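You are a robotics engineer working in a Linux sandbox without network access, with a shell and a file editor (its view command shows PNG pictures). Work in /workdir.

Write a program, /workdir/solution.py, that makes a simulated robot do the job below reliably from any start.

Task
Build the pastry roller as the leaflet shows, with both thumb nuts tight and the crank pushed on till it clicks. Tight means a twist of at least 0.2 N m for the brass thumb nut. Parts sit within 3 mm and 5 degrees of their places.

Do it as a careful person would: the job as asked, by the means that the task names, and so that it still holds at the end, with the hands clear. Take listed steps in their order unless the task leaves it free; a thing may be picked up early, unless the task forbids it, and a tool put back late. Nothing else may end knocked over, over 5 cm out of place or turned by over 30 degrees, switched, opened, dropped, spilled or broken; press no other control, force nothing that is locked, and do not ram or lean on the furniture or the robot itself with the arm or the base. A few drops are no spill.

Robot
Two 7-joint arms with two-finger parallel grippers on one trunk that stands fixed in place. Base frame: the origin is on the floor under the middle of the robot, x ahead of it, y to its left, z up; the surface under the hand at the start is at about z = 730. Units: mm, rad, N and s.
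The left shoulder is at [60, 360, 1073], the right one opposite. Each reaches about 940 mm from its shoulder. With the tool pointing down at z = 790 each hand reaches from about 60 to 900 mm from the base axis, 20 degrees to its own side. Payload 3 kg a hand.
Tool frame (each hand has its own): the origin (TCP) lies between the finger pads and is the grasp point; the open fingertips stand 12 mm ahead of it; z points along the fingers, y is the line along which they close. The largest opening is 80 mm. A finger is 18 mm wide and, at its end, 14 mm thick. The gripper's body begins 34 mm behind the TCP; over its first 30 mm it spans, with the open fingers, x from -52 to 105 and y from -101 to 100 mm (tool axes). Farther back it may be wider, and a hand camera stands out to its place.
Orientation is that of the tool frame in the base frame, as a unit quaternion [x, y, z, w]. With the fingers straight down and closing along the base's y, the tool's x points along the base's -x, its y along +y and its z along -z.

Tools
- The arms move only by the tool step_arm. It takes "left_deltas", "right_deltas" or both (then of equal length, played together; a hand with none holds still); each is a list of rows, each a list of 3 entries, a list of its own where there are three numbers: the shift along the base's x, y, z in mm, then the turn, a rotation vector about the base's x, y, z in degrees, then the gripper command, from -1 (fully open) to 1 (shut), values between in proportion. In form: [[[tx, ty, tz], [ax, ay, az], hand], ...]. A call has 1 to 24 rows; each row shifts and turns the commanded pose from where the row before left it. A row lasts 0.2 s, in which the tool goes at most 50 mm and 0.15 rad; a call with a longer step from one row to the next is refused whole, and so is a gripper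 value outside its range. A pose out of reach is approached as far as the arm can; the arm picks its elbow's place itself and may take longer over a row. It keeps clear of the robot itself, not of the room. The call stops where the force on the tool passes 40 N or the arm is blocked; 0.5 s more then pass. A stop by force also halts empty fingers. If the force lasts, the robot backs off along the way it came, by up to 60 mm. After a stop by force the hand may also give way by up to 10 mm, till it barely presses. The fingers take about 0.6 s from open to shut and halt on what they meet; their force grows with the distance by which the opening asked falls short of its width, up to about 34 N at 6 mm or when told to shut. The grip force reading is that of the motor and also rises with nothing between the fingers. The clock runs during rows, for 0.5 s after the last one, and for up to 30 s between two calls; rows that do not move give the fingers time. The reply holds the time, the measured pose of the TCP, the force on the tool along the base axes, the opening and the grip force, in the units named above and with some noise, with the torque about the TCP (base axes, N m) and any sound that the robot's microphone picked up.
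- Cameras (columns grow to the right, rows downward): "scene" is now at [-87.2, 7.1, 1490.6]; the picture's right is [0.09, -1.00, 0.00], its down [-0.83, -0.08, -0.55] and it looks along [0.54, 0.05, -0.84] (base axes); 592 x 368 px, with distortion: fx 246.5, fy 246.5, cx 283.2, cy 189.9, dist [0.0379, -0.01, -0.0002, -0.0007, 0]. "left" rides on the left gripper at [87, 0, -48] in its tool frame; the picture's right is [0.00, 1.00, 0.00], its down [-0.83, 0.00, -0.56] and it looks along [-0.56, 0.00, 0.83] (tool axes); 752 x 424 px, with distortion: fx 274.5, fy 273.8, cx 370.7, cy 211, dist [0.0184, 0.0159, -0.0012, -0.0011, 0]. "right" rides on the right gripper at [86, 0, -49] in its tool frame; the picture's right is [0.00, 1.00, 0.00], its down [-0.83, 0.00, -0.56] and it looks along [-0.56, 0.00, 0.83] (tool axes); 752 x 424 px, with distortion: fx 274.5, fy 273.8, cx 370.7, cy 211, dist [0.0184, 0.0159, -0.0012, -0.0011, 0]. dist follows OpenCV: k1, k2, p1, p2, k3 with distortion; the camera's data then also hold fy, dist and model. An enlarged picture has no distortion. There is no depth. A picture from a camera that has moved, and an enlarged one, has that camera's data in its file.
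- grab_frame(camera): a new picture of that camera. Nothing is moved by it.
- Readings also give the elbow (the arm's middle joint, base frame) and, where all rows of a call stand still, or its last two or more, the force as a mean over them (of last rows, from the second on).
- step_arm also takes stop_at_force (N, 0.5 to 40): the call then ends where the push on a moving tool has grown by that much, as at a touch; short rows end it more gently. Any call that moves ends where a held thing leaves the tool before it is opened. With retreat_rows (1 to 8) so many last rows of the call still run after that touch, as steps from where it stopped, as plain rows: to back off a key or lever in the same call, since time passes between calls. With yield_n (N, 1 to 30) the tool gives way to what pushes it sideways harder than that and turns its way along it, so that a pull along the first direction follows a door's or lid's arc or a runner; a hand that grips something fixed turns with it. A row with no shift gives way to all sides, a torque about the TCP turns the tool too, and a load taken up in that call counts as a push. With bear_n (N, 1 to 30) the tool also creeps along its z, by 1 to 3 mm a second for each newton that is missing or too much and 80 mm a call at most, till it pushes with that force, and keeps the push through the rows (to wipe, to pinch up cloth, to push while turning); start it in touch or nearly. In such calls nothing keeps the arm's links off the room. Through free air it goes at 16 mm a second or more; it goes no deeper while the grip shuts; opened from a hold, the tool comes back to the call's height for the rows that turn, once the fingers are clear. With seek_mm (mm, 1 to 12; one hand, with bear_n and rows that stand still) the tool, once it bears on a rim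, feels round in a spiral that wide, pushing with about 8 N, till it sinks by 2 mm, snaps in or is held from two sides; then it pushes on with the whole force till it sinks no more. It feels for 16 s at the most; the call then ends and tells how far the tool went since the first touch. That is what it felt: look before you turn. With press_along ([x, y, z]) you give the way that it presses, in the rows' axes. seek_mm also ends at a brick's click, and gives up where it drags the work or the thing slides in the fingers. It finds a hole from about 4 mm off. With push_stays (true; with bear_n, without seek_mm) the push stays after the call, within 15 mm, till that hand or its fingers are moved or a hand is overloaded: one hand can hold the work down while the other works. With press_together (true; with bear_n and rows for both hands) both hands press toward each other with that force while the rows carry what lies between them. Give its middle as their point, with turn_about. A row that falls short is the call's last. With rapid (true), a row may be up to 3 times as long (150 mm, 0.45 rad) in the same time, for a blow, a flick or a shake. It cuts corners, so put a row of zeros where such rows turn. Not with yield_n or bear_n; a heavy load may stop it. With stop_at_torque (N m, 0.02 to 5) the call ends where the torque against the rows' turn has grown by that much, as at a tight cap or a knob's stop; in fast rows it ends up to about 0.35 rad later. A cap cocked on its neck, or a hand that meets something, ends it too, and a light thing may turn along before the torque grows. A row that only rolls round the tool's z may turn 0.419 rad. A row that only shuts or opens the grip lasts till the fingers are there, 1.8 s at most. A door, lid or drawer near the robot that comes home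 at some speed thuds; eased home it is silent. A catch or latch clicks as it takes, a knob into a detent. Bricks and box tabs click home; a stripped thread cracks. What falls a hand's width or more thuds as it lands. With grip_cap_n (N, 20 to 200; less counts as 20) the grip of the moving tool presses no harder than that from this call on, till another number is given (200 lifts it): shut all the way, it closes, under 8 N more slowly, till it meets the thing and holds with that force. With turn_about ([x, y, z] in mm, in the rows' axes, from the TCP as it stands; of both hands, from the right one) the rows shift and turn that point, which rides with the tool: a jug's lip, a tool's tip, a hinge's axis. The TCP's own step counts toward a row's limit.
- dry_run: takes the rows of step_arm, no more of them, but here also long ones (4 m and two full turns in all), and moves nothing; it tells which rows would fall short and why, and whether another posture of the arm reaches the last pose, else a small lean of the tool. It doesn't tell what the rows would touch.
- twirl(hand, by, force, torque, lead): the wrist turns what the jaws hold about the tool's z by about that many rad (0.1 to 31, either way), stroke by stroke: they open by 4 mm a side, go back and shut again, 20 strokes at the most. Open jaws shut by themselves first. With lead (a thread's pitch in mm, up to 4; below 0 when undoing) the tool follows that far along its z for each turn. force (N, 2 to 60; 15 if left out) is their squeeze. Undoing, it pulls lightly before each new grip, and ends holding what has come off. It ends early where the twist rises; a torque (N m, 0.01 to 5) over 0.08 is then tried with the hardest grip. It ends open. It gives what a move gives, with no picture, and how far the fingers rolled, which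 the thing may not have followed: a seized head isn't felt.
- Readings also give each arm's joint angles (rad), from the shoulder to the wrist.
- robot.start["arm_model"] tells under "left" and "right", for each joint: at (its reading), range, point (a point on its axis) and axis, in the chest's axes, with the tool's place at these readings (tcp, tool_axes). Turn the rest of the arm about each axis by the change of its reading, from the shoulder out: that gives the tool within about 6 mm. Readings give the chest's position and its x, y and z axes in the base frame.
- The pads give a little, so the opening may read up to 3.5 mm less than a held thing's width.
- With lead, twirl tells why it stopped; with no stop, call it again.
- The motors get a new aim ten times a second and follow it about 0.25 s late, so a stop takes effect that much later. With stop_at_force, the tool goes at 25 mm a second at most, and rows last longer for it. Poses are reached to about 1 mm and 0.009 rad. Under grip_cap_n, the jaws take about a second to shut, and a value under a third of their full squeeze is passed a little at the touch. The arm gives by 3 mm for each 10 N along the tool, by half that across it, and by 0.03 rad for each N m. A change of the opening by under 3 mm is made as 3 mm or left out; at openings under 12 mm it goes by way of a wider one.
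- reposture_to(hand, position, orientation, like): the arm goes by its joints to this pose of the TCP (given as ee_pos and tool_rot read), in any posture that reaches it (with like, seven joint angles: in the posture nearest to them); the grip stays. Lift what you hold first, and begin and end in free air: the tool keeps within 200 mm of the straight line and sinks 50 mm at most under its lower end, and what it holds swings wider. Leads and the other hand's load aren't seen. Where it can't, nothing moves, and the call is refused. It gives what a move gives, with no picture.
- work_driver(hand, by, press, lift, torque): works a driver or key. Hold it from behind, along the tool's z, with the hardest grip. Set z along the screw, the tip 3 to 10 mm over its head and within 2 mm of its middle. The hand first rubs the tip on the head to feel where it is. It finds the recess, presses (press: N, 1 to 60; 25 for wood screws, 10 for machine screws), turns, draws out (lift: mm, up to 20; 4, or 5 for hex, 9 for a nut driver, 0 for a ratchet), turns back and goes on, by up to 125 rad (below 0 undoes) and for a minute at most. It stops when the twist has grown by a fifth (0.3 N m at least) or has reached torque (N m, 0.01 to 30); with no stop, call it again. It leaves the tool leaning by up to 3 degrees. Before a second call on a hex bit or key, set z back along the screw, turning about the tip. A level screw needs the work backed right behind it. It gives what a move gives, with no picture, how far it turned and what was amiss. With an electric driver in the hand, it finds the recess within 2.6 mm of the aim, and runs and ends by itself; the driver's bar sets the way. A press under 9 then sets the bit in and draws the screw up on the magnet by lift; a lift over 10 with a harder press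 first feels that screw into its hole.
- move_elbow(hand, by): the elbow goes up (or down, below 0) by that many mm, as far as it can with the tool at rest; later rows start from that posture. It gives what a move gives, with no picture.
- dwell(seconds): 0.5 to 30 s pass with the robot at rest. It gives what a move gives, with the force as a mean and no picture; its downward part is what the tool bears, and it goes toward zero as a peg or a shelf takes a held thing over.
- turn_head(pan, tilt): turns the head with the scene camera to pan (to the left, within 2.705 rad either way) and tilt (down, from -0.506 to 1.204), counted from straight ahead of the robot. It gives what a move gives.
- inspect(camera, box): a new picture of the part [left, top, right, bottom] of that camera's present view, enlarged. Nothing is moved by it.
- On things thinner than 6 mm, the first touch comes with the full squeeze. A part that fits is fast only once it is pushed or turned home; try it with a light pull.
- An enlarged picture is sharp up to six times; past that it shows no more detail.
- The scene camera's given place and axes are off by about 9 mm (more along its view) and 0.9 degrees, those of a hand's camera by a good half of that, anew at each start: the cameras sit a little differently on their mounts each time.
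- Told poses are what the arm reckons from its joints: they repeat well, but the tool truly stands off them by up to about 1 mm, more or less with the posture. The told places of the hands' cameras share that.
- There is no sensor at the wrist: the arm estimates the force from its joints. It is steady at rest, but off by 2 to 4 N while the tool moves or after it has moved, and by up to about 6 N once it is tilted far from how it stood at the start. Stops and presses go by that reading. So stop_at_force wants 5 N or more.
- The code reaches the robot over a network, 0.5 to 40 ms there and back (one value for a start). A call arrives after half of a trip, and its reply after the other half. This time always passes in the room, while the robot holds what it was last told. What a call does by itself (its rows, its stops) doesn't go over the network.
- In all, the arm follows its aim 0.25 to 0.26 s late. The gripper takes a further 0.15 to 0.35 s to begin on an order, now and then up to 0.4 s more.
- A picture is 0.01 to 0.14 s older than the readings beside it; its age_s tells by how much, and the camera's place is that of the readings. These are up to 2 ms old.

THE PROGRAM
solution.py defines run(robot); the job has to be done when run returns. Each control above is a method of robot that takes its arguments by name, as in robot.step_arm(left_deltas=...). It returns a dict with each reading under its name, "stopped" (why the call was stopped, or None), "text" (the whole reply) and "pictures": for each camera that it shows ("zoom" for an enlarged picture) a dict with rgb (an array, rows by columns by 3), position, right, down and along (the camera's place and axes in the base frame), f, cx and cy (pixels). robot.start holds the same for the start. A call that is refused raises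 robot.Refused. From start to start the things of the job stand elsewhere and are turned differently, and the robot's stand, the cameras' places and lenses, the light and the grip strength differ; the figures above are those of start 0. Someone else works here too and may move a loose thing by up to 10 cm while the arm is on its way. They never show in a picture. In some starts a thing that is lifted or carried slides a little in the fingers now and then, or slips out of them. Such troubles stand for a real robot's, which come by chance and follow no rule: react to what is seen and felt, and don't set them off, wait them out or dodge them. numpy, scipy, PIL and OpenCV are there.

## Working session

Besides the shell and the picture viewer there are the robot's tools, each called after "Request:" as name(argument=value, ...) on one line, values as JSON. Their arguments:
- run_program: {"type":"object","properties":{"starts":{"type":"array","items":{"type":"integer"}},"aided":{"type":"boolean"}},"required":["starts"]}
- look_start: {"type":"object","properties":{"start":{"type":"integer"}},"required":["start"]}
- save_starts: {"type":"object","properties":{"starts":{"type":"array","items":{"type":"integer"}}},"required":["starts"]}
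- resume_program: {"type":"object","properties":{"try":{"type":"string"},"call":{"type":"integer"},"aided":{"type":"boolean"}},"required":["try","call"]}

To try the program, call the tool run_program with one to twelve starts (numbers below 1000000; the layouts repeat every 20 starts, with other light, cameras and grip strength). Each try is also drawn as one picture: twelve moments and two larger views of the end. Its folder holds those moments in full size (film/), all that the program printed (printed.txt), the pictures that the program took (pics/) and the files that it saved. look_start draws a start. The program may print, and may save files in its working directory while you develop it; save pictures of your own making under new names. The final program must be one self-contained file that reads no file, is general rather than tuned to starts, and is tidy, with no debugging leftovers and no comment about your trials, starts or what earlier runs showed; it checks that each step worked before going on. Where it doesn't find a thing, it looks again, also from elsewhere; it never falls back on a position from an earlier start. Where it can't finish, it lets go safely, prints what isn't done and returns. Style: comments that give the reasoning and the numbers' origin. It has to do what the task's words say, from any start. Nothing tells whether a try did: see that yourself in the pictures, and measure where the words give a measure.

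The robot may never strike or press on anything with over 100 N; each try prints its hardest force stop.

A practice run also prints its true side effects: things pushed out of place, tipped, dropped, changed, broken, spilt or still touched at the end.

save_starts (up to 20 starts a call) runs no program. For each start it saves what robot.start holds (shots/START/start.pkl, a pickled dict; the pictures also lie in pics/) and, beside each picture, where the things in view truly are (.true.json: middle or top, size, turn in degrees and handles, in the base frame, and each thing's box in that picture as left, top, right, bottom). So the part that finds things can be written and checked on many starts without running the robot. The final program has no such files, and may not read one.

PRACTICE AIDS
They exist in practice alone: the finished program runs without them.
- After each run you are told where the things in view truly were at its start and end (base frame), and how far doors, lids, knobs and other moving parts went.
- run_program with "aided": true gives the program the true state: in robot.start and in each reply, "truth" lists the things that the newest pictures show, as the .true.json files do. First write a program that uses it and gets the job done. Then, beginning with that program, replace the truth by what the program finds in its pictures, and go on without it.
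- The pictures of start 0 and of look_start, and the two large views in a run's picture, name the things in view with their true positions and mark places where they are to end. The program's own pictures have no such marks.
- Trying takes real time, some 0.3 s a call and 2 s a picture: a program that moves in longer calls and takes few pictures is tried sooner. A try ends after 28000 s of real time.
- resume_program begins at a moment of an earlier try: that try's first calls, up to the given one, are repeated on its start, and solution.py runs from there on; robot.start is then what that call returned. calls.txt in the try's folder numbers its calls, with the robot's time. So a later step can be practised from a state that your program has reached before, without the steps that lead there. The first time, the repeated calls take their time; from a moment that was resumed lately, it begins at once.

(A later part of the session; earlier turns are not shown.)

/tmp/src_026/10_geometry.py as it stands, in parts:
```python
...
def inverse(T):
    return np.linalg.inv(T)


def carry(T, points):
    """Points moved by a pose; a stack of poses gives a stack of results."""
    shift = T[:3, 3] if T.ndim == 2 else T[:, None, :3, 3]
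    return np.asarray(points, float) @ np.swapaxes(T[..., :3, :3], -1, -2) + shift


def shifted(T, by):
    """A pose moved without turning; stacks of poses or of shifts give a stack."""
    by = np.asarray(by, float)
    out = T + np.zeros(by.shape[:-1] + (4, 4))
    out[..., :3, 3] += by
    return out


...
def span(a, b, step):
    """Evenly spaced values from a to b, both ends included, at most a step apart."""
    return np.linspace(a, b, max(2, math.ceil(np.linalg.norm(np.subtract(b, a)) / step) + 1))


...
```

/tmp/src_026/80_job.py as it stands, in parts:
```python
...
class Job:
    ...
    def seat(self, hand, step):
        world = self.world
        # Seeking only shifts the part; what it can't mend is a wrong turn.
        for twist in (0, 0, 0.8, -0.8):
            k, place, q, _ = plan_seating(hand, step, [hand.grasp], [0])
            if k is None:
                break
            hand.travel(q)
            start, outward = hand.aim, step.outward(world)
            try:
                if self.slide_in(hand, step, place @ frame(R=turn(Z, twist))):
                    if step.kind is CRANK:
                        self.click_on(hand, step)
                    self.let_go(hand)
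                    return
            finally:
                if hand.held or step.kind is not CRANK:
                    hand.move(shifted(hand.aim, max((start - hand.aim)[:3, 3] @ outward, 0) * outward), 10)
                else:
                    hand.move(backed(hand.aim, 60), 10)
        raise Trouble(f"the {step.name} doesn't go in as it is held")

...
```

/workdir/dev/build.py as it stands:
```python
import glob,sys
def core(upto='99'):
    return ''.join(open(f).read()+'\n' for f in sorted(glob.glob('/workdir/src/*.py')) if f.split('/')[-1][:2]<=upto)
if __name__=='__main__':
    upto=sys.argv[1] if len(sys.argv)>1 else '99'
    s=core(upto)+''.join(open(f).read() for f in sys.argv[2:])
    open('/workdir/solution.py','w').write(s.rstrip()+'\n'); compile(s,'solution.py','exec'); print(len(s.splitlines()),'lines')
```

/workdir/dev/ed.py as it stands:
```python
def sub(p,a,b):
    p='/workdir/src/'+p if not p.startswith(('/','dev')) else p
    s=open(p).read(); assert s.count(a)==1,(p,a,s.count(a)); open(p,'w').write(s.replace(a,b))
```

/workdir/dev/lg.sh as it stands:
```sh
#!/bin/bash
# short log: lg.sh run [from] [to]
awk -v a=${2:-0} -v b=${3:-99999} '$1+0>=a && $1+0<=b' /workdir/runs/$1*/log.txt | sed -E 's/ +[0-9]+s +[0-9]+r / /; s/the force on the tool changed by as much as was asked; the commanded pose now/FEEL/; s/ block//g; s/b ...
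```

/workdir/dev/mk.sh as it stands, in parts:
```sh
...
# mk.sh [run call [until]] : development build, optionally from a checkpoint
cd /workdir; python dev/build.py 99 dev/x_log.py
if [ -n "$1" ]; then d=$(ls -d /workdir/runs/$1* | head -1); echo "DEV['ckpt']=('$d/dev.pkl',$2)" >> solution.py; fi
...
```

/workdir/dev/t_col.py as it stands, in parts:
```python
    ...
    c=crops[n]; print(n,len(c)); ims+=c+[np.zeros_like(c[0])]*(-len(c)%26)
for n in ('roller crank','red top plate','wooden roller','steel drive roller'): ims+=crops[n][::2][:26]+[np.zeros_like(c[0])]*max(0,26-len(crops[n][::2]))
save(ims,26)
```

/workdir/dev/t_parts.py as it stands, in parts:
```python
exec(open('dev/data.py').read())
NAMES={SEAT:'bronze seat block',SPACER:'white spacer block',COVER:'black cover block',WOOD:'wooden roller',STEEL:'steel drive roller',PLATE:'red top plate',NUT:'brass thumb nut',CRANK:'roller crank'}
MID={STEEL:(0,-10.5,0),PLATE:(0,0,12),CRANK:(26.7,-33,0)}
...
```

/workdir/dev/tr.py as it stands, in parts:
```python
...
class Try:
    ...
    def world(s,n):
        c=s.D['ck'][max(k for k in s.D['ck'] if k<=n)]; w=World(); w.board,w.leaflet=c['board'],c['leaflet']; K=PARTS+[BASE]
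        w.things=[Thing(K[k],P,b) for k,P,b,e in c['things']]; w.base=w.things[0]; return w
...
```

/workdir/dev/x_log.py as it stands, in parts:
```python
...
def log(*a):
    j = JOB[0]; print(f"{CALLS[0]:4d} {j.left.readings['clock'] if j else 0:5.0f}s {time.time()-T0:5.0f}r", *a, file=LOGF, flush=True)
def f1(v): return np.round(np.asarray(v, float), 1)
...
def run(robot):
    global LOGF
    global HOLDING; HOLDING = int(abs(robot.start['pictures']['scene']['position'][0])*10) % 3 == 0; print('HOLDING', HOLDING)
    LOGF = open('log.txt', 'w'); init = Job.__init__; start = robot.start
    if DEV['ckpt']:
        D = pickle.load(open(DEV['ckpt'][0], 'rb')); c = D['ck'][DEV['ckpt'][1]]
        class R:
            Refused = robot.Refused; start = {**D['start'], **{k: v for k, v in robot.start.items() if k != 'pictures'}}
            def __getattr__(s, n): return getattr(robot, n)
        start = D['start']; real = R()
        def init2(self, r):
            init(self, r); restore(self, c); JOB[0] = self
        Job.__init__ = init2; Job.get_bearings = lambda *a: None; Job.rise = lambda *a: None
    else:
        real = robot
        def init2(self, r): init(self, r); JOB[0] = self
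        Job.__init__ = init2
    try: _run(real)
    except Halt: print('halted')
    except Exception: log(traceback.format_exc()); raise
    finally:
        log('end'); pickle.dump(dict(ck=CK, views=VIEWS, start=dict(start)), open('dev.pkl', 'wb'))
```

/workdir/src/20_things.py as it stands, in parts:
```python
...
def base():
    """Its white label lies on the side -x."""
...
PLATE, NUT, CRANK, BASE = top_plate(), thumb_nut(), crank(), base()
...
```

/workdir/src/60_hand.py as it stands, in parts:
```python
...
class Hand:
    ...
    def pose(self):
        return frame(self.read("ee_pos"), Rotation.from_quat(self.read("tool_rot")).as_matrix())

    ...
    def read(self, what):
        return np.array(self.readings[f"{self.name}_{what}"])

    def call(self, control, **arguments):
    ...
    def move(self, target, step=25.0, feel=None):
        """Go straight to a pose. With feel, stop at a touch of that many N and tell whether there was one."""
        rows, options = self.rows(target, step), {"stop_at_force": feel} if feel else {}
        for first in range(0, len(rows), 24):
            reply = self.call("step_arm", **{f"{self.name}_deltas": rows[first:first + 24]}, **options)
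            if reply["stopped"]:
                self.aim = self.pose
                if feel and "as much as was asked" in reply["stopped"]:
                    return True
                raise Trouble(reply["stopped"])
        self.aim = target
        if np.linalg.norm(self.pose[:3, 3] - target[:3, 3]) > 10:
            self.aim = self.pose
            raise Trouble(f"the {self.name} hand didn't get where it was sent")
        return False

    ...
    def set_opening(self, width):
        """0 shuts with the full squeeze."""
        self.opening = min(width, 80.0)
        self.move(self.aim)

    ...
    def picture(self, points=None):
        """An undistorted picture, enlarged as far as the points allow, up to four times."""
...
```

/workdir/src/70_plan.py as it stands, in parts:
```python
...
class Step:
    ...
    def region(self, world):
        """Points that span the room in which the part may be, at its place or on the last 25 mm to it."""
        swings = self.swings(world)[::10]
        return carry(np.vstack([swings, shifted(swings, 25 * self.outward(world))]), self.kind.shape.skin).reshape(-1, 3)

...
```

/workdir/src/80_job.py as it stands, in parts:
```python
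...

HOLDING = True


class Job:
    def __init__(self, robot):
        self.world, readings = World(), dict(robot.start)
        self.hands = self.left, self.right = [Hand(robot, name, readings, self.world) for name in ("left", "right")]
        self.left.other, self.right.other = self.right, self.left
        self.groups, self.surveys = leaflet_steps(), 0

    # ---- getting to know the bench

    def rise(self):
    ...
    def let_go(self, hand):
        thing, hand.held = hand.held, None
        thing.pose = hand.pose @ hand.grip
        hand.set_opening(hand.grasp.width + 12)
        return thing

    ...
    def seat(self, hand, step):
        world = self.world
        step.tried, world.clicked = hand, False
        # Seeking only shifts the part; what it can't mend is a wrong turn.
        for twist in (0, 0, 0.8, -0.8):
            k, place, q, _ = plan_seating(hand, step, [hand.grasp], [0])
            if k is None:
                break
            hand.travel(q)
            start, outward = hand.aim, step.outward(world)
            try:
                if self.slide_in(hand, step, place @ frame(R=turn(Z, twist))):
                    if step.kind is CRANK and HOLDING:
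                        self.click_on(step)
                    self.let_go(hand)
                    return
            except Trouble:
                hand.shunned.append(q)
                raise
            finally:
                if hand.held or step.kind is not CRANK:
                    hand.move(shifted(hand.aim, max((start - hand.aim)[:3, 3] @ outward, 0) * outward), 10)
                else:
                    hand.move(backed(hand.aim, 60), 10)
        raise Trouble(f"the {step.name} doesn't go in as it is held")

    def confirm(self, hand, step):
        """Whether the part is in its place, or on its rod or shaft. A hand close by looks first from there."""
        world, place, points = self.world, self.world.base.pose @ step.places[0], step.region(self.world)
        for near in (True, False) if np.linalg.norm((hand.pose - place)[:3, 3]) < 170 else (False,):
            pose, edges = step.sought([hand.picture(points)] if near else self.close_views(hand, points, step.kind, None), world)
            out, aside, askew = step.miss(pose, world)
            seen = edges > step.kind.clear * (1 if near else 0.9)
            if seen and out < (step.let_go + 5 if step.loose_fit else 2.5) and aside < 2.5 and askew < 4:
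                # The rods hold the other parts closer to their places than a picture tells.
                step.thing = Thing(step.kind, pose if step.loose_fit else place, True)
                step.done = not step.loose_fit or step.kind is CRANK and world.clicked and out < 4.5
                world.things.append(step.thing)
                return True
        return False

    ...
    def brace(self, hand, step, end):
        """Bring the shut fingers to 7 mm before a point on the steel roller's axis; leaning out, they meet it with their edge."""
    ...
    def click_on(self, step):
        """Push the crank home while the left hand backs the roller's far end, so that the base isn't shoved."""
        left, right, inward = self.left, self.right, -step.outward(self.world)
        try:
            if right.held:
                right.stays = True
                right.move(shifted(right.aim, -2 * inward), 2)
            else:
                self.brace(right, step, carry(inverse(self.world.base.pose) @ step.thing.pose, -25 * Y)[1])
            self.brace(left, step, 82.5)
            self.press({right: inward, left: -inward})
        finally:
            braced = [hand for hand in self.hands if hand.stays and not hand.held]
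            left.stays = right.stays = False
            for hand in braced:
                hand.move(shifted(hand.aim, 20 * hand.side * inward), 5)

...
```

```bash
cd /workdir && cp -r src /tmp/src_027 && python - <<'E'
exec(open('dev/ed.py').read())
sub('80_job.py','''HOLDING = True


''','')
sub('80_job.py','''                    if step.kind is CRANK and HOLDING:
                        self.click_on(step)
                    self.let_go(hand)
                    return
''','''                    if step.kind is CRANK:
                        self.ease_down(hand)
                    else:
                        self.let_go(hand)
                    return
''')
sub('80_job.py','''    def confirm(self, hand, step):''','''    def ease_down(self, hand):
        """Let the crank sink till it hangs, with one pad as a brake: left to swing, it would work off the shaft."""
        start, sideways = hand.aim, -(hand.pose @ hand.grip)[:3, 0]
        idle = hand.read("ft_force") @ sideways
        for _ in range(10):
            if idle - hand.read("ft_force") @ sideways < BRAKE:
                hand.move(shifted(hand.aim, 0.6 * sideways))
        hand.held = None
        hand.set_opening(EASE)
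        hand.move(start, 0.2)
        hand.set_opening(34)

    def confirm(self, hand, step):''')
sub('80_job.py','''            if right.held:
                right.stays = True
                right.move(shifted(right.aim, -2 * inward), 2)
            else:
                self.brace(right, step, carry(inverse(self.world.base.pose) @ step.thing.pose, -25 * Y)[1])
''','''            self.brace(right, step, carry(inverse(self.world.base.pose) @ step.thing.pose, -25 * Y)[1])
''')
sub('80_job.py','''            braced = [hand for hand in self.hands if hand.stays and not hand.held]''','''            braced = [hand for hand in self.hands if hand.stays]''')
sub('80_job.py','''class Job:
''','''BRAKE, EASE = 12, 24


class Job:
''')
sub('60_hand.py','''        if np.linalg.norm(self.pose[:3, 3] - target[:3, 3]) > 10:
''','''        # The arm gives by up to 0.4 mm for each N.
        if np.linalg.norm(self.pose[:3, 3] - target[:3, 3]) > 10 + 0.4 * np.linalg.norm(self.read("ft_force")):
''')
sub('dev/x_log.py','''    global HOLDING; HOLDING = int(abs(robot.start['pictures']['scene']['position'][0])*10) % 3 == 0; print('HOLDING', HOLDING)
''','')
E
cat > dev/x_ease.py <<'E'

# ---- experiment: short build, watch the crank being eased down
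_steps = leaflet_steps
def leaflet_steps():
    g = _steps(); return [g[0], g[2], g[3], g[7]]
def peek(j, hand, what):
    s = j.groups[-1][0]; v = hand.picture(s.region(j.world)); tr = hand.readings.get('truth') or []
    t = {x['name']: x for x in tr}
    log('  PEEK', what, v.n, 'w', hand.read('width'), 'pos', f1(hand.read('ee_pos')), 'F', f1(hand.read('ft_force')), [(k, x['centre'], x.get('tilt')) for k, x in t.items() if 'crank' in k or 'steel' in k])
def ease_down(self, hand):
    start, sideways = hand.aim, -(hand.pose @ hand.grip)[:3, 0]
    idle = hand.read("ft_force") @ sideways
    peek(self, hand, 'seated')
    for _ in range(10):
        if idle - hand.read("ft_force") @ sideways < BRAKE:
            hand.move(shifted(hand.aim, 0.6 * sideways)); log('   side', f1(hand.read('ee_pos')), f1(hand.read('ft_force')))
    peek(self, hand, 'braked')
    hand.held = None
    hand.set_opening(EASE)
    peek(self, hand, 'opened')
    for T in [shifted(hand.aim, d) for d in span(np.zeros(3), (start - hand.aim)[:3, 3], 0.6)[1:]]:
        hand.move(T, 0.2); peek(self, hand, 'back')
    hand.set_opening(34)
    peek(self, hand, 'free')
    hand.call('dwell', seconds=5); peek(self, hand, 'later')
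Job.ease_down = ease_down
_run2 = run
def run(robot):
    global BRAKE, EASE
    BRAKE, EASE = [(12, 24), (16, 24), (9, 23), (14, 25)][int(abs(robot.start['pictures']['scene']['position'][0]) * 10) % 4]; print(BRAKE, EASE)
    _run2(robot)
E
python dev/build.py 99 dev/x_log.py dev/x_ease.py; sed -n '/def seat/,/def confirm/p' src/80_job.py
```

```text
2018 lines
    def seat(self, hand, step):
        world = self.world
        step.tried, world.clicked = hand, False
        # Seeking only shifts the part; what it can't mend is a wrong turn.
        for twist in (0, 0, 0.8, -0.8):
            k, place, q, _ = plan_seating(hand, step, [hand.grasp], [0])
            if k is None:
                break
            hand.travel(q)
            start, outward = hand.aim, step.outward(world)
            try:
                if self.slide_in(hand, step, place @ frame(R=turn(Z, twist))):
                    if step.kind is CRANK:
                        self.ease_down(hand)
                    else:
                        self.let_go(hand)
                    return
            except Trouble:
                hand.shunned.append(q)
                raise
            finally:
                if hand.held or step.kind is not CRANK:
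                    hand.move(shifted(hand.aim, max((start - hand.aim)[:3, 3] @ outward, 0) * outward), 10)
                else:
                    hand.move(backed(hand.aim, 60), 10)
        raise Trouble(f"the {step.name} doesn't go in as it is held")

    def ease_down(self, hand):
        """Let the crank sink till it hangs, with one pad as a brake: left to swing, it would work off the shaft."""
        start, sideways = hand.aim, -(hand.pose @ hand.grip)[:3, 0]
        idle = hand.read("ft_force") @ sideways
        for _ in range(10):
            if idle - hand.read("ft_force") @ sideways < BRAKE:
                hand.move(shifted(hand.aim, 0.6 * sideways))
        hand.held = None
        hand.set_opening(EASE)
        hand.move(start, 0.2)
        hand.set_opening(34)

    def confirm(self, hand, step):
```

Request:
run_program(starts=[62,63,65,66,73,75], aided=true)

```text
start 62: the program ran to its end; ended at 1314 s after 758 calls; force stops 0; side effects: none; picture: runs/028_start62/film.png
truly, at the start (base frame, mm): bronze seat block middle [637.0, -223.0, 752.0], turned -79.0 degrees; white spacer block middle [597.0, -370.0, 759.0], turned -73.0 degrees; white spacer block middle [372.0, -54.0, 759.0], turned -67.0 degrees; black cover block middle [494.0, -136.0, 751.0], turned 122.0 degrees; black cover block middle [489.0, -452.0, 743.0], turned -151.0 degrees; wooden roller middle [611.0, 262.0, 758.0], turned 180.0 degrees; steel drive roller middle [521.0, 251.0, 758.0], turned 180.0 degrees; red top plate middle [388.0, 304.0, 750.0], turned -127.0 degrees; brass thumb nut middle [601.0, -125.0, 748.0], turned 128.0 degrees; brass thumb nut middle [396.0, -134.0, 748.0], turned -29.0 degrees; roller crank middle [421.0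, -341.0, 749.0], turned 0.0 degrees; roller leaflet middle [805.0, 45.0, 863.0], turned -88.0 degrees; roller base middle [525.0, 7.0, 806.0], turned -90.0 degrees; green prep board middle [495.0, -13.0, 737.0], turned -90.0 degrees
truly, at the end (base frame, mm): bronze seat block middle [525.0, -63.0, 768.0], turned 90.0 degrees; bronze seat block middle [525.0, 77.0, 768.0], turned -90.0 degrees; white spacer block middle [524.0, -64.0, 803.0], turned 90.0 degrees; white spacer block middle [525.0, 78.0, 803.0], turned -90.0 degrees; black cover block middle [476.0, -139.0, 751.0], turned 131.0 degrees; black cover block middle [489.0, -452.0, 743.0], turned -151.0 degrees; wooden roller middle [611.0, 262.0, 758.0], turned 180.0 degrees; steel drive roller middle [525.0, -2.0, 823.0], turned -180.0 degrees; red top plate middle [388.0, 304.0, 750.0], turned -127.0 degrees; brass thumb nut middle [601.0, -125.0, 748.0], turned 128.0 degrees; brass thumb nut middle [396.0, -134.0, 748.0], turned -29.0 degrees; roller crank middle [522.0, -109.0, 785.0], turned 81.0 degrees
9 23
Trying again: the crank isn't seen in its place.
Trying again: no crank was found.
Trying again: the crank isn't seen clearly where it was.
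Trying again: the crank isn't seen clearly where it was.
Trying again: the crank isn't seen clearly where it was.
Trying again: no crank was found.
Trying again: no crank was found.
Trying again: no crank was found.
Trying again: no crank was found.
Trying again: no crank was found.
Trying again: the crank isn't seen clearly where it was.
Trying again: no crank was found.
Trying again: the crank isn't seen clearly where it was.
Trying again: no crank was found.
Not done: crank.

start 63: the program ran to its end; ended at 503 s after 355 calls; force stops 0; side effects: none; picture: runs/028_start63/film.png
truly, at the start (base frame, mm): bronze seat block middle [381.0, 33.0, 752.0], turned -176.0 degrees; bronze seat block middle [562.0, -100.0, 752.0], turned -61.0 degrees; white spacer block middle [375.0, 135.0, 759.0], turned 5.0 degrees; white spacer block middle [273.0, -34.0, 757.0], turned 66.0 degrees; black cover block middle [495.0, -98.0, 751.0], turned -178.0 degrees; black cover block middle [294.0, -95.0, 751.0], turned 95.0 degrees; wooden roller middle [561.0, 312.0, 758.0], turned 180.0 degrees; steel drive roller middle [471.0, 301.0, 758.0], turned 180.0 degrees; red top plate middle [317.0, 294.0, 750.0], turned -81.0 degrees; brass thumb nut middle [603.0, -257.0, 748.0], turned 124.0 degrees; brass thumb nut middle [575.0, -316.0, 748.0], turned 131.0 degrees; roller crank middle [371.0, -291.0, 749.0], turned 0.0 degrees; roller base middle [475.0, 57.0, 806.0], turned -90.0 degrees; green prep board middle [445.0, 37.0, 737.0], turned -90.0 degrees; roller leaflet middle [766.0, -3.0, 863.0], turned -93.0 degrees
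truly, at the end (base frame, mm): bronze seat block middle [474.0, -13.0, 768.0], turned 90.0 degrees; bronze seat block middle [475.0, 126.0, 768.0], turned -90.0 degrees; white spacer block middle [475.0, 127.0, 803.0], turned 90.0 degrees; white spacer block middle [474.0, -14.0, 803.0], turned 90.0 degrees; black cover block middle [495.0, -98.0, 751.0], turned -179.0 degrees; black cover block middle [294.0, -95.0, 751.0], turned 95.0 degrees; wooden roller middle [561.0, 312.0, 758.0], turned 180.0 degrees; steel drive roller middle [474.0, 46.0, 823.0], turned 180.0 degrees; red top plate middle [317.0, 294.0, 750.0], turned -81.0 degrees; brass thumb nut middle [603.0, -257.0, 748.0], turned 124.0 degrees; brass thumb nut middle [575.0, -316.0, 748.0], turned 131.0 degrees; roller crank middle [485.0, -64.0, 799.0], turned 0.0 degrees
16 24
The pastry roller is built.

start 65: the program ran to its end; ended at 1258 s after 721 calls; force stops 0; side effects: none; picture: runs/028_start65/film.png
truly, at the start (base frame, mm): bronze seat block middle [443.0, 18.0, 752.0], turned 179.0 degrees; bronze seat block middle [372.0, -116.0, 752.0], turned 40.0 degrees; white spacer block middle [654.0, -293.0, 759.0], turned -127.0 degrees; white spacer block middle [627.0, -111.0, 759.0], turned 142.0 degrees; black cover block middle [337.0, 69.0, 751.0], turned 132.0 degrees; black cover block middle [598.0, -377.0, 749.0], turned 25.0 degrees; wooden roller middle [611.0, 312.0, 758.0], turned 180.0 degrees; steel drive roller middle [521.0, 301.0, 758.0], turned 180.0 degrees; red top plate middle [340.0, 235.0, 750.0], turned 103.0 degrees; brass thumb nut middle [513.0, -407.0, 740.0], turned -39.0 degrees; brass thumb nut middle [357.0, -245.0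, 748.0], turned -85.0 degrees; roller crank middle [421.0, -291.0, 749.0], turned 0.0 degrees; roller base middle [525.0, 57.0, 806.0], turned -90.0 degrees; green prep board middle [495.0, 37.0, 737.0], turned -90.0 degrees; roller leaflet middle [806.0, 46.0, 863.0], turned -94.0 degrees
truly, at the end (base frame, mm): bronze seat block middle [525.0, 127.0, 768.0], turned -90.0 degrees; bronze seat block middle [525.0, -13.0, 768.0], turned -90.0 degrees; white spacer block middle [524.0, -13.0, 803.0], turned -91.0 degrees; white spacer block middle [526.0, 127.0, 803.0], turned 89.0 degrees; black cover block middle [337.0, 69.0, 751.0], turned 132.0 degrees; black cover block middle [598.0, -377.0, 749.0], turned 25.0 degrees; wooden roller middle [611.0, 312.0, 758.0], turned 180.0 degrees; steel drive roller middle [525.0, 47.0, 823.0], turned 179.0 degrees; red top plate middle [340.0, 235.0, 750.0], turned 103.0 degrees; brass thumb nut middle [513.0, -407.0, 740.0], turned -39.0 degrees; brass thumb nut middle [357.0, -245.0, 748.0], turned -85.0 degrees; roller crank middle [519.0, -62.0, 784.0], turned 104.0 degrees
16 24
Trying again: the crank isn't seen in its place.
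Trying again: no crank was found.
Trying again: the crank isn't seen clearly where it was.
Trying again: no crank was found.
Trying again: no crank was found.
Trying again: no crank was found.
Trying again: no crank was found.
Trying again: no crank was found.
Trying again: no crank was found.
Trying again: no crank was found.
Trying again: the crank isn't seen clearly where it was.
Trying again: no crank was found.
Trying again: no crank was found.
Not done: crank.

start 66: the program ran to its end; ended at 1326 s after 730 calls; force stops 0; side effects: none; picture: runs/028_start66/film.png
truly, at the start (base frame, mm): bronze seat block middle [579.0, -314.0, 749.0], turned 91.0 degrees; bronze seat block middle [338.0, -93.0, 752.0], turned 6.0 degrees; white spacer block middle [573.0, -379.0, 757.0], turned -147.0 degrees; white spacer block middle [526.0, -209.0, 759.0], turned 15.0 degrees; black cover block middle [232.0, -64.0, 751.0], turned 124.0 degrees; black cover block middle [380.0, -412.0, 751.0], turned 119.0 degrees; wooden roller middle [511.0, 262.0, 758.0], turned 180.0 degrees; steel drive roller middle [421.0, 251.0, 758.0], turned 180.0 degrees; red top plate middle [279.0, 179.0, 750.0], turned -26.0 degrees; brass thumb nut middle [396.0, -137.0, 748.0], turned -61.0 degrees; brass thumb nut middle [503.0, -313.0, 748.0], turned 99.0 degrees; roller crank middle [321.0, -341.0, 749.0], turned 0.0 degrees; roller leaflet middle [716.0, 40.0, 863.0], turned -94.0 degrees; roller base middle [425.0, 7.0, 806.0], turned -90.0 degrees; green prep board middle [395.0, -13.0, 737.0], turned -90.0 degrees
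truly, at the end (base frame, mm): bronze seat block middle [424.0, 76.0, 768.0], turned 90.0 degrees; bronze seat block middle [425.0, -63.0, 768.0], turned -90.0 degrees; white spacer block middle [424.0, -63.0, 803.0], turned 89.0 degrees; white spacer block middle [425.0, 77.0, 803.0], turned -90.0 degrees; black cover block middle [232.0, -64.0, 751.0], turned 124.0 degrees; black cover block middle [380.0, -412.0, 751.0], turned 119.0 degrees; wooden roller middle [511.0, 262.0, 758.0], turned 180.0 degrees; steel drive roller middle [424.0, -2.0, 823.0], turned 180.0 degrees; red top plate middle [279.0, 179.0, 750.0], turned -26.0 degrees; brass thumb nut middle [386.0, -138.0, 750.0], turned -68.0 degrees; brass thumb nut middle [503.0, -313.0, 748.0], turned 99.0 degrees; roller crank middle [422.0, -115.0, 792.0], turned 111.0 degrees
12 24
Trying again: the left camera can't get there.
Trying again: the crank doesn't lie as it did.
Trying again: the crank isn't seen in its place.
Trying again: no crank was found.
Trying again: no crank was found.
Trying again: no crank was found.
Trying again: no crank was found.
Trying again: no crank was found.
Trying again: no crank was found.
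Trying again: no crank was found.
Trying again: no crank was found.
Trying again: no crank was found.
Trying again: no crank was found.
Trying again: no crank was found.
Not done: crank.

start 73: the program ran to its end; ended at 1301 s after 779 calls; force stops 0; side effects: none; picture: runs/028_start73/film.png
truly, at the start (base frame, mm): bronze seat block middle [476.0, -141.0, 752.0], turned 142.0 degrees; bronze seat block middle [595.0, -141.0, 752.0], turned 177.0 degrees; white spacer block middle [609.0, -15.0, 759.0], turned 173.0 degrees; white spacer block middle [386.0, -125.0, 759.0], turned 79.0 degrees; black cover block middle [659.0, -328.0, 751.0], turned 58.0 degrees; black cover block middle [659.0, -424.0, 749.0], turned -140.0 degrees; wooden roller middle [611.0, 262.0, 758.0], turned 180.0 degrees; steel drive roller middle [521.0, 251.0, 758.0], turned 180.0 degrees; red top plate middle [358.0, 45.0, 750.0], turned 79.0 degrees; brass thumb nut middle [605.0, -247.0, 748.0], turned -167.0 degrees; brass thumb nut middle [501.0, -255.0, 748.0], turned 90.0 degrees; roller crank middle [421.0, -341.0, 749.0], turned 0.0 degrees; roller leaflet middle [811.0, 36.0, 863.0], turned -95.0 degrees; roller base middle [525.0, 7.0, 806.0], turned -90.0 degrees; green prep board middle [495.0, -13.0, 737.0], turned -90.0 degrees
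truly, at the end (base frame, mm): bronze seat block middle [525.0, 77.0, 768.0], turned 89.0 degrees; bronze seat block middle [525.0, -64.0, 768.0], turned -90.0 degrees; white spacer block middle [526.0, -64.0, 803.0], turned 90.0 degrees; white spacer block middle [525.0, 77.0, 803.0], turned -90.0 degrees; black cover block middle [659.0, -328.0, 751.0], turned 58.0 degrees; black cover block middle [659.0, -425.0, 749.0], turned -140.0 degrees; wooden roller middle [611.0, 262.0, 758.0], turned 180.0 degrees; steel drive roller middle [526.0, -2.0, 823.0], turned -179.0 degrees; red top plate middle [358.0, 45.0, 750.0], turned 79.0 degrees; brass thumb nut middle [605.0, -247.0, 748.0], turned -167.0 degrees; brass thumb nut middle [501.0, -255.0, 748.0], turned 90.0 degrees; roller crank middle [530.0, -108.0, 784.0], turned 65.0 degrees
12 24
Trying again: the crank isn't seen in its place.
Trying again: the crank isn't seen in its place.
Trying again: no crank was found.
Trying again: no crank was found.
Trying again: no crank was found.
Trying again: no crank was found.
Trying again: no crank was found.
Trying again: no crank was found.
Trying again: no crank was found.
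Trying again: no crank was found.
Trying again: no crank was found.
Trying again: no crank was found.
Trying again: no crank was found.
Not done: crank.

start 75: the program ran to its end; ended at 1302 s after 746 calls; force stops 0; side effects: none; picture: runs/028_start75/film.png
truly, at the start (base frame, mm): bronze seat block middle [627.0, 86.0, 752.0], turned 50.0 degrees; bronze seat block middle [369.0, -483.0, 744.0], turned 68.0 degrees; white spacer block middle [428.0, 23.0, 759.0], turned -22.0 degrees; white spacer block middle [625.0, -249.0, 759.0], turned -63.0 degrees; black cover block middle [352.0, -56.0, 751.0], turned 27.0 degrees; black cover block middle [568.0, -255.0, 751.0], turned 168.0 degrees; wooden roller middle [611.0, 212.0, 758.0], turned 180.0 degrees; steel drive roller middle [521.0, 201.0, 758.0], turned 180.0 degrees; red top plate middle [403.0, 160.0, 750.0], turned 46.0 degrees; brass thumb nut middle [559.0, -400.0, 748.0], turned -105.0 degrees; brass thumb nut middle [432.0, -83.0, 748.0], turned 145.0 degrees; roller crank middle [421.0, -391.0, 749.0], turned 0.0 degrees; roller base middle [525.0, -43.0, 806.0], turned -90.0 degrees; green prep board middle [495.0, -63.0, 737.0], turned -90.0 degrees; roller leaflet middle [818.0, -62.0, 863.0], turned -98.0 degrees
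truly, at the end (base frame, mm): bronze seat block middle [525.0, 27.0, 768.0], turned 90.0 degrees; bronze seat block middle [524.0, -113.0, 768.0], turned 90.0 degrees; white spacer block middle [525.0, 27.0, 803.0], turned -91.0 degrees; white spacer block middle [524.0, -114.0, 803.0], turned -91.0 degrees; black cover block middle [352.0, -56.0, 751.0], turned 27.0 degrees; black cover block middle [568.0, -255.0, 751.0], turned 168.0 degrees; wooden roller middle [611.0, 212.0, 758.0], turned 180.0 degrees; steel drive roller middle [525.0, -52.0, 823.0], turned 179.0 degrees; red top plate middle [403.0, 160.0, 750.0], turned 46.0 degrees; brass thumb nut middle [559.0, -400.0, 748.0], turned -105.0 degrees; brass thumb nut middle [432.0, -83.0, 748.0], turned 145.0 degrees; roller crank middle [522.0, -159.0, 784.0], turned 128.0 degrees
16 24
Trying again: the crank isn't seen in its place.
Trying again: no crank was found.
Trying again: no crank was found.
Trying again: no crank was found.
Trying again: no crank was found.
Trying again: no crank was found.
Trying again: no crank was found.
Trying again: no crank was found.
Trying again: no crank was found.
Trying again: no crank was found.
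Trying again: the crank isn't seen clearly where it was.
Trying again: no crank was found.
Trying again: no crank was found.
Trying again: no crank was found.
Not done: crank.
```

```bash
cd /workdir; for s in 63 62 66 ; do echo "## $s"; W=200 bash dev/lg.sh 028_start$s | grep -v ckpt | sed -n '/plan crank/,$p' | grep -v -e 'press ' -e ' base ' -e 'side \[' | sed "s/'roller crank', //; s/'steel drive roller', //" | head -24; done
```

```text
## 63
 210 plan crank [343.6 -257.7 748.8] right w 22 lean 15 cost 3.6 -> crank
 217 locate crank [344.1 -257.4 748.5] tilt 0 edges 0.60 [213, 217]
 217 plan crank [344.1 -257.4 748.5] right w 22 lean 15 cost 3.8 -> crank
 226 taken w 21.1 look edges 0.65
 231 load [0.1 0.7 -0.5] [-0.1 -0.2 0.5] edges 0.57 fits 1 w 21.1
 235 load [-0.2 0. -0.5] [-0.1 0.1 -0.1] edges 0.58 fits 1 w 21.1
 235 slide_in True miss [0.7 0.4 0.] F [-0.4 -0.6 -1.6]
 236 PEEK seated 236 w 21.1 pos [475.3 -36.7 829.] F [-0.4 -0.6 -1.6] [([475.0, 47.0, 823.0], 90), ([502.0, -64.0, 823.0], 90)]
 247 PEEK braked 247 w 21.1 pos [472.5 -36.5 830.2] F [8.2 1.2 -1.7] [([474.0, 48.0, 824.0], 90), ([499.0, -64.0, 824.0], 90)]
 249 PEEK opened 249 w 24.2 pos [472.8 -36.5 829.8] F [0. 1.1 -0.9] [([474.0, 48.0, 823.0], 90), ([486.0, -66.0, 799.0], 90)]
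 251 PEEK back 251 w 24.5 pos [471.8 -36.8 830.2] F [3.6 0.5 0.4] [([474.0, 48.0, 823.0], 90), ([484.0, -67.0, 799.0], 90)]
 253 PEEK back 253 w 24.5 pos [471.8 -36.7 830.] F [3.7 0.5 -0.2] [([474.0, 48.0, 823.0], 90), ([484.0, -67.0, 799.0], 90)]
 255 PEEK back 255 w 24.5 pos [471.7 -36.6 830.] F [3.7 0.7 0.] [([474.0, 48.0, 823.0], 90), ([484.0, -67.0, 799.0], 90)]
 257 PEEK back 257 w 24.2 pos [472. -36.6 830.] F [1.5 1.1 -0.4] [([474.0, 48.0, 823.0], 90), ([484.0, -67.0, 799.0], 90)]
 259 PEEK back 259 w 24.2 pos [472.8 -36.2 829.9] F [0.5 0.7 -0.2] [([474.0, 48.0, 823.0], 90), ([484.0, -66.0, 799.0], 90)]
 261 PEEK back 261 w 24.2 pos [472.8 -36.2 830.] F [0.6 0.6 -0.2] [([474.0, 48.0, 823.0], 90), ([484.0, -66.0, 799.0], 90)]
 263 PEEK back 263 w 24.2 pos [473.8 -35.8 830.] F [0.3 0.4 0.1] [([474.0, 48.0, 823.0], 90), ([484.0, -66.0, 799.0], 90)]
 265 PEEK back 265 w 24.2 pos [473.8 -35.8 830.] F [0.2 0.4 0.] [([474.0, 48.0, 823.0], 90), ([484.0, -66.0, 799.0], 90)]
 267 PEEK back 267 w 24.2 pos [474.7 -35.6 828.8] F [-0.3 0.2 -0.1] [([474.0, 48.0, 823.0], 90), ([484.0, -66.0, 799.0], 90)]
 269 PEEK back 269 w 24.2 pos [474.8 -35.8 828.9] F [-0.5 0.8 0.] [([474.0, 48.0, 823.0], 90), ([484.0, -66.0, 799.0], 90)]
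 271 PEEK back 271 w 24.2 pos [475.8 -36.2 829.] F [-0.9 1. -0.3] [([475.0, 48.0, 823.0], 90), ([485.0, -66.0, 799.0], 89)]
 273 PEEK free 273 w 34.2 pos [475.9 -36.2 829.] F [-0.6 1.1 -0.4] [([475.0, 48.0, 823.0], 90), ([485.0, -65.0, 799.0], 89)]
 275 PEEK later 275 w 34.2 pos [475.8 -36.2 829.] F [-0.7 1. -0.3] [([475.0, 48.0, 823.0], 90), ([485.0, -65.0, 799.0], 89)]
 277 sought crank [3. 1. 1.1] edges 0.60 [277] hangs 24.2
## 62
 223 plan crank [392.6 -308.4 749.3] right w 22 lean 15 cost 2.8 -> crank
 228 locate crank [392.8 -308.1 749.6] tilt 0 edges 0.58 [226, 228]
 228 plan crank [392.8 -308.1 749.6] right w 22 lean 15 cost 2.7 -> crank
 236 taken w 21.3 look edges 0.64
 241 load [0.3 0.5 1.1] [-0.5 0. 0.2] edges 0.58 fits 1 w 21.3
 245 load [-0.3 0.5 -0.1] [0.1 -0.3 0.6] edges 0.58 fits 1 w 21.3
 245 slide_in True miss [0.4 0.3 0.9] F [1.9 -2.6 -1.8]
 246 PEEK seated 246 w 21.3 pos [525.5 -86.8 830.6] F [1.9 -2.6 -1.8] [([525.0, -2.0, 823.0], 90), ([552.0, -113.0, 823.0], 90)]
 257 PEEK braked 257 w 21.3 pos [522.8 -86.9 830.6] F [10.8 -2.2 -2.3] [([524.0, -2.0, 823.0], 90), ([550.0, -113.0, 823.0], 91)]
 259 PEEK opened 259 w 23.1 pos [522.8 -86.8 830.5] F [2.1 0.1 -2.6] [([524.0, -2.0, 823.0], 90), ([522.0, -115.0, 793.0], 98)]
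 261 PEEK back 261 w 23.8 pos [522.1 -86.7 830.4] F [4.5 -0.7 0.3] [([524.0, -2.0, 823.0], 90), ([520.0, -116.0, 794.0], 97)]
 263 PEEK back 263 w 23.8 pos [522. -86.8 830.5] F [4.3 0.8 -1.2] [([524.0, -2.0, 823.0], 90), ([520.0, -116.0, 794.0], 97)]
 265 PEEK back 265 w 23.4 pos [521.9 -86.2 829.6] F [2.5 -1.2 -0.9] [([524.0, -2.0, 823.0], 90), ([519.0, -116.0, 794.0], 97)]
 267 PEEK back 267 w 23.4 pos [522. -86.2 829.6] F [1.3 -0.6 -0.8] [([524.0, -2.0, 823.0], 90), ([519.0, -116.0, 794.0], 97)]
 269 PEEK back 269 w 23.4 pos [522.1 -86.2 829.6] F [1.3 -0.3 -0.7] [([524.0, -2.0, 823.0], 90), ([519.0, -116.0, 794.0], 97)]
 271 PEEK back 271 w 23.1 pos [522.9 -85.7 829.7] F [0.5 -0.3 -1.3] [([524.0, -2.0, 823.0], 90), ([521.0, -115.0, 792.0], 100)]
 273 PEEK back 273 w 23.1 pos [523.8 -86.6 829.7] F [0.4 1. -0.6] [([524.0, -2.0, 823.0], 90), ([521.0, -115.0, 792.0], 100)]
 275 PEEK back 275 w 23.1 pos [524.3 -86.2 829.7] F [1.6 0.2 -0.9] [([524.0, -2.0, 823.0], 90), ([522.0, -109.0, 785.0], 117)]
 277 PEEK back 277 w 23.1 pos [524.3 -86.2 829.7] F [1.6 0.1 -1.] [([524.0, -2.0, 823.0], 90), ([522.0, -109.0, 785.0], 117)]
 279 PEEK back 279 w 23.4 pos [525.3 -86.5 829.7] F [1.5 0.2 -1.] [([525.0, -2.0, 823.0], 90), ([523.0, -109.0, 785.0], 117)]
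 281 PEEK back 281 w 23.1 pos [525.4 -86.5 829.7] F [1.7 0.2 -0.9] [([525.0, -2.0, 823.0], 90), ([523.0, -109.0, 785.0], 117)]
 283 PEEK free 283 w 34.3 pos [526. -86.1 829.8] F [2.3 0.8 -0.5] [([525.0, -2.0, 823.0], 90), ([522.0, -109.0, 785.0], 117)]
 285 PEEK later 285 w 34.3 pos [525.9 -86.1 829.7] F [2.2 0.9 -0.5] [([525.0, -2.0, 823.0], 90), ([522.0, -109.0, 785.0], 117)]
 287 sought crank [8. 0.1 0.8] edges 0.20 [287] hangs 25.8
## 66
 215 plan crank [293.8 -308.7 749.8] left w 7 lean 10 cost 3.2 -> ASIDE
 221 locate crank [294.9 -307.9 749.8] tilt 0 edges 0.57 [219, 221]
 221 plan crank [294.9 -307.9 749.8] left w 7 lean 10 cost 3.2 -> ASIDE
 232 taken w 6.4 look edges 0.62
 238 laid [319.6 -271.5 749.]
 238 plan crank [319.6 -271.5 749.] left w 7 lean 0 cost 2.6 -> ASIDE
 244 locate crank [320.4 -272.6 749.4] tilt 0 edges 0.66 [241, 244]
 244 plan crank [320.4 -272.6 749.4] left w 7 lean 0 cost 2.6 -> ASIDE
 249 !! TROUBLE in take the crank doesn't lie as it did
 290 survey wooden [510 261 757]; top pl [278 177 738]; crank [388 -278 749]; black [232 -64 750]; black [380 -412 751]; thumb [396 -137 748]; thumb [503 -313 748]
 290 plan crank [387.6 -277.8 749.1] right w 22 lean 15 cost 2.7 -> crank
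 295 locate crank [387.5 -277.4 749.] tilt 0 edges 0.56 [292, 295]
 295 plan crank [387.5 -277.4 749.] right w 22 lean 15 cost 2.7 -> crank
 303 taken w 21.2 look edges 0.65
 308 load [1. -0.5 -0.7] [-0.2 0.1 -0.2] edges 0.59 fits 1 w 21.2
 312 load [-0.2 -0.3 0.1] [-0. -0.2 0.1] edges 0.60 fits 1 w 21.2
 312 slide_in True miss [0.9 0.4 0.2] F [-0.2 -3.1 -1.2]
 313 PEEK seated 313 w 21.2 pos [424.2 -85.7 828.8] F [-0.2 -3.1 -1.2] [([425.0, -2.0, 823.0], 90), ([451.0, -113.0, 823.0], 90)]
 324 PEEK braked 324 w 21.2 pos [422.1 -85.3 830.] F [9. -1.7 -2.1] [([424.0, -2.0, 824.0], 90), ([449.0, -113.0, 824.0], 90)]
 326 PEEK opened 326 w 24.2 pos [422.5 -85.3 829.7] F [-0.3 -1.3 -1.2] [([424.0, -2.0, 823.0], 90), ([420.0, -115.0, 793.0], 99)]
 328 PEEK back 328 w 24.6 pos [421.2 -85.7 829.4] F [5.4 -1.7 -1.1] [([424.0, -2.0, 823.0], 90), ([419.0, -116.0, 793.0], 98)]
 330 PEEK back 330 w 24.6 pos [421.3 -85.6 829.3] F [4.3 -2.2 -2.] [([424.0, -2.0, 823.0], 90), ([419.0, -116.0, 793.0], 98)]
 332 PEEK back 332 w 24.6 pos [421.3 -85.6 829.3] F [4.4 -2.3 -1.8] [([424.0, -2.0, 823.0], 90), ([419.0, -116.0, 793.0], 98)]
 334 PEEK back 334 w 24.4 pos [421.5 -84.9 829.4] F [2.7 -2.2 -1.3] [([424.0, -2.0, 823.0], 90), ([419.0, -116.0, 793.0], 98)]
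```

```bash
cd /workdir && for s in 65 73 75 ; do echo "## $s"; W=200 bash dev/lg.sh 028_start$s | grep PEEK | sed "s/'roller crank', //; s/'steel drive roller', //" | awk 'NR<=4 || /free/' | head -12; done;  W=200 bash dev/lg.sh 028_start63 277 999| grep -v -e ckpt | tail -22; python dev/tr.py 028_start62 246r 259r 273r 275r
```

```text
## 65
 255 PEEK seated 255 w 21.3 pos [524.8 -37.8 830.] F [-0.3 -2.7 -0.2] [([525.0, 47.0, 823.0], 90), ([552.0, -64.0, 823.0], 90)]
 266 PEEK braked 266 w 21.3 pos [522.1 -38.2 831.2] F [7.7 -1.2 -0.8] [([524.0, 47.0, 824.0], 90), ([549.0, -65.0, 825.0], 90)]
 268 PEEK opened 268 w 24.3 pos [522.4 -38.1 830.9] F [0.2 -1.6 1.6] [([524.0, 47.0, 823.0], 90), ([514.0, -65.0, 793.0], 102)]
 270 PEEK back 270 w 24.7 pos [520.7 -38.4 831.2] F [3.6 -0.5 1.8] [([525.0, 47.0, 823.0], 90), ([517.0, -67.0, 792.0], 101)]
 290 PEEK free 290 w 34.3 pos [524.9 -37.6 830.4] F [-0.4 -2.4 1.8] [([525.0, 47.0, 823.0], 90), ([519.0, -62.0, 784.0], 115)]
## 73
 236 PEEK seated 236 w 21.3 pos [524.9 -88.3 830.4] F [-1.1 -1.7 0.8] [([525.0, -3.0, 823.0], 90), ([552.0, -113.0, 823.0], 90)]
 247 PEEK braked 247 w 21.3 pos [521.9 -88.8 831.1] F [7.8 -0.3 -0.5] [([525.0, -3.0, 824.0], 90), ([549.0, -114.0, 825.0], 90)]
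 249 PEEK opened 249 w 24.3 pos [522.2 -88.8 830.6] F [-0.1 -1.2 1.4] [([525.0, -3.0, 823.0], 90), ([524.0, -110.0, 752.0], 109)]
 251 PEEK back 251 w 24.3 pos [519. -88.4 830.6] F [-0.4 -0.5 1.8] [([525.0, -3.0, 823.0], 90), ([524.0, -110.0, 752.0], 109)]
 271 PEEK free 271 w 34.2 pos [524.2 -88.1 830.5] F [0. 0.7 1.6] [([525.0, -3.0, 823.0], 90), ([524.0, -110.0, 752.0], 109)]
 403 PEEK free 403 w 34.2 pos [524.1 -88.8 829.6] F [0.8 0.6 0.9] [([526.0, -2.0, 823.0], 90), ([530.0, -108.0, 784.0], 121)]
## 75
 241 PEEK seated 241 w 21.1 pos [525. -135.5 829.1] F [1. -2.7 -0.1] [([525.0, -52.0, 823.0], 90), ([552.0, -163.0, 823.0], 90)]
 252 PEEK braked 252 w 21.1 pos [522.3 -135.4 829.9] F [10.7 -2.3 0.7] [([524.0, -52.0, 823.0], 90), ([549.0, -163.0, 824.0], 90)]
 254 PEEK opened 254 w 24.2 pos [522.6 -135.4 829.6] F [1.3 -1.1 0.3] [([524.0, -52.0, 823.0], 90), ([519.0, -165.0, 792.0], 101)]
 256 PEEK back 256 w 24.7 pos [520.8 -135.7 829.4] F [4.2 -0.8 -0.3] [([524.0, -52.0, 823.0], 90), ([518.0, -166.0, 792.0], 101)]
 278 PEEK free 278 w 34.3 pos [525.4 -135.1 828.7] F [0.9 -0.2 0.1] [([525.0, -52.0, 823.0], 90), ([522.0, -159.0, 784.0], 120)]
 326 press right [475.8 -69.5 831.9] [0.2 20.1 0.5] [0.3 -20.4 -0.1]
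 327 press left [476.2 150.1 832.2] [0.3 22.9 0.3] [0.3 -20.7 -0.2]
 328 press right [475.7 -68.8 831.9] [0.3 22.8 0.1] [0.4 -20.2 -0.1]
 328 * before snap [0.3 -20.7 -0.2]
 328 * step_arm right snap [475.7 -68.8 831.9] [0.4 -20.2 -0.1] 
 329 press left [476.8 150.1 831.5] [-0.1 20.2 0.3] [0.2 -20.5 -0.1]
 330 press right [475.2 -68.7 832.2] [-0.1 20. 0.5] [0.6 -17.3 -0.3]
 331 press left [476.3 150.3 831.6] [-0.3 15.5 0.7] [0.6 -16.5 -0.4]
 332 press right [474.7 -68.6 831.9] [-0.6 15. 0.6] [1.2 -13.2 -0.9]
 333 press left [476. 150.1 831.6] [-0.5 11.9 0.4] [1.2 -13. -0.7]
 334 press right [474.4 -68.8 831.8] [-0.4 11.6 0.7] [1.5 -10.3 -0.5]
 335 press right [474.9 -69. 832.1] [-0.4 11.4 0.8] [1.5 -8.2 -0.1]
 336 press left [475.5 150.1 831.7] [-0.4 8.8 0.5] [1.2 -8. -0.2]
 337 press right [474.6 -69.1 831.8] [-0.5 8.3 0.7] [0.8 -4.9 -0.4]
 338 press left [475.6 150.1 831.9] [-0.3 6.1 0.7] [0.8 -4.6 -0.9]
 339 press left [475.1 150.1 831.9] [-1. 3.5 0.6] [0.9 -4.5 -0.7]
 340 press right [474.5 -69.1 832.] [-0.9 3.4 0.5] [0.5 -2.1 -0.9]
 343 sought crank [0.8 0.9 0.5] edges 0.67 [343] hangs 23.4
 344 sought crank [0.6 0.8 0.5] edges 0.66 [344] hangs 23.4
 346 sought crank [0.5 0.8 0.4] edges 0.66 [346] hangs 23.4
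 348 sought crank [0.5 0.9 0.5] edges 0.66 [348] hangs 23.3
 355 end
```

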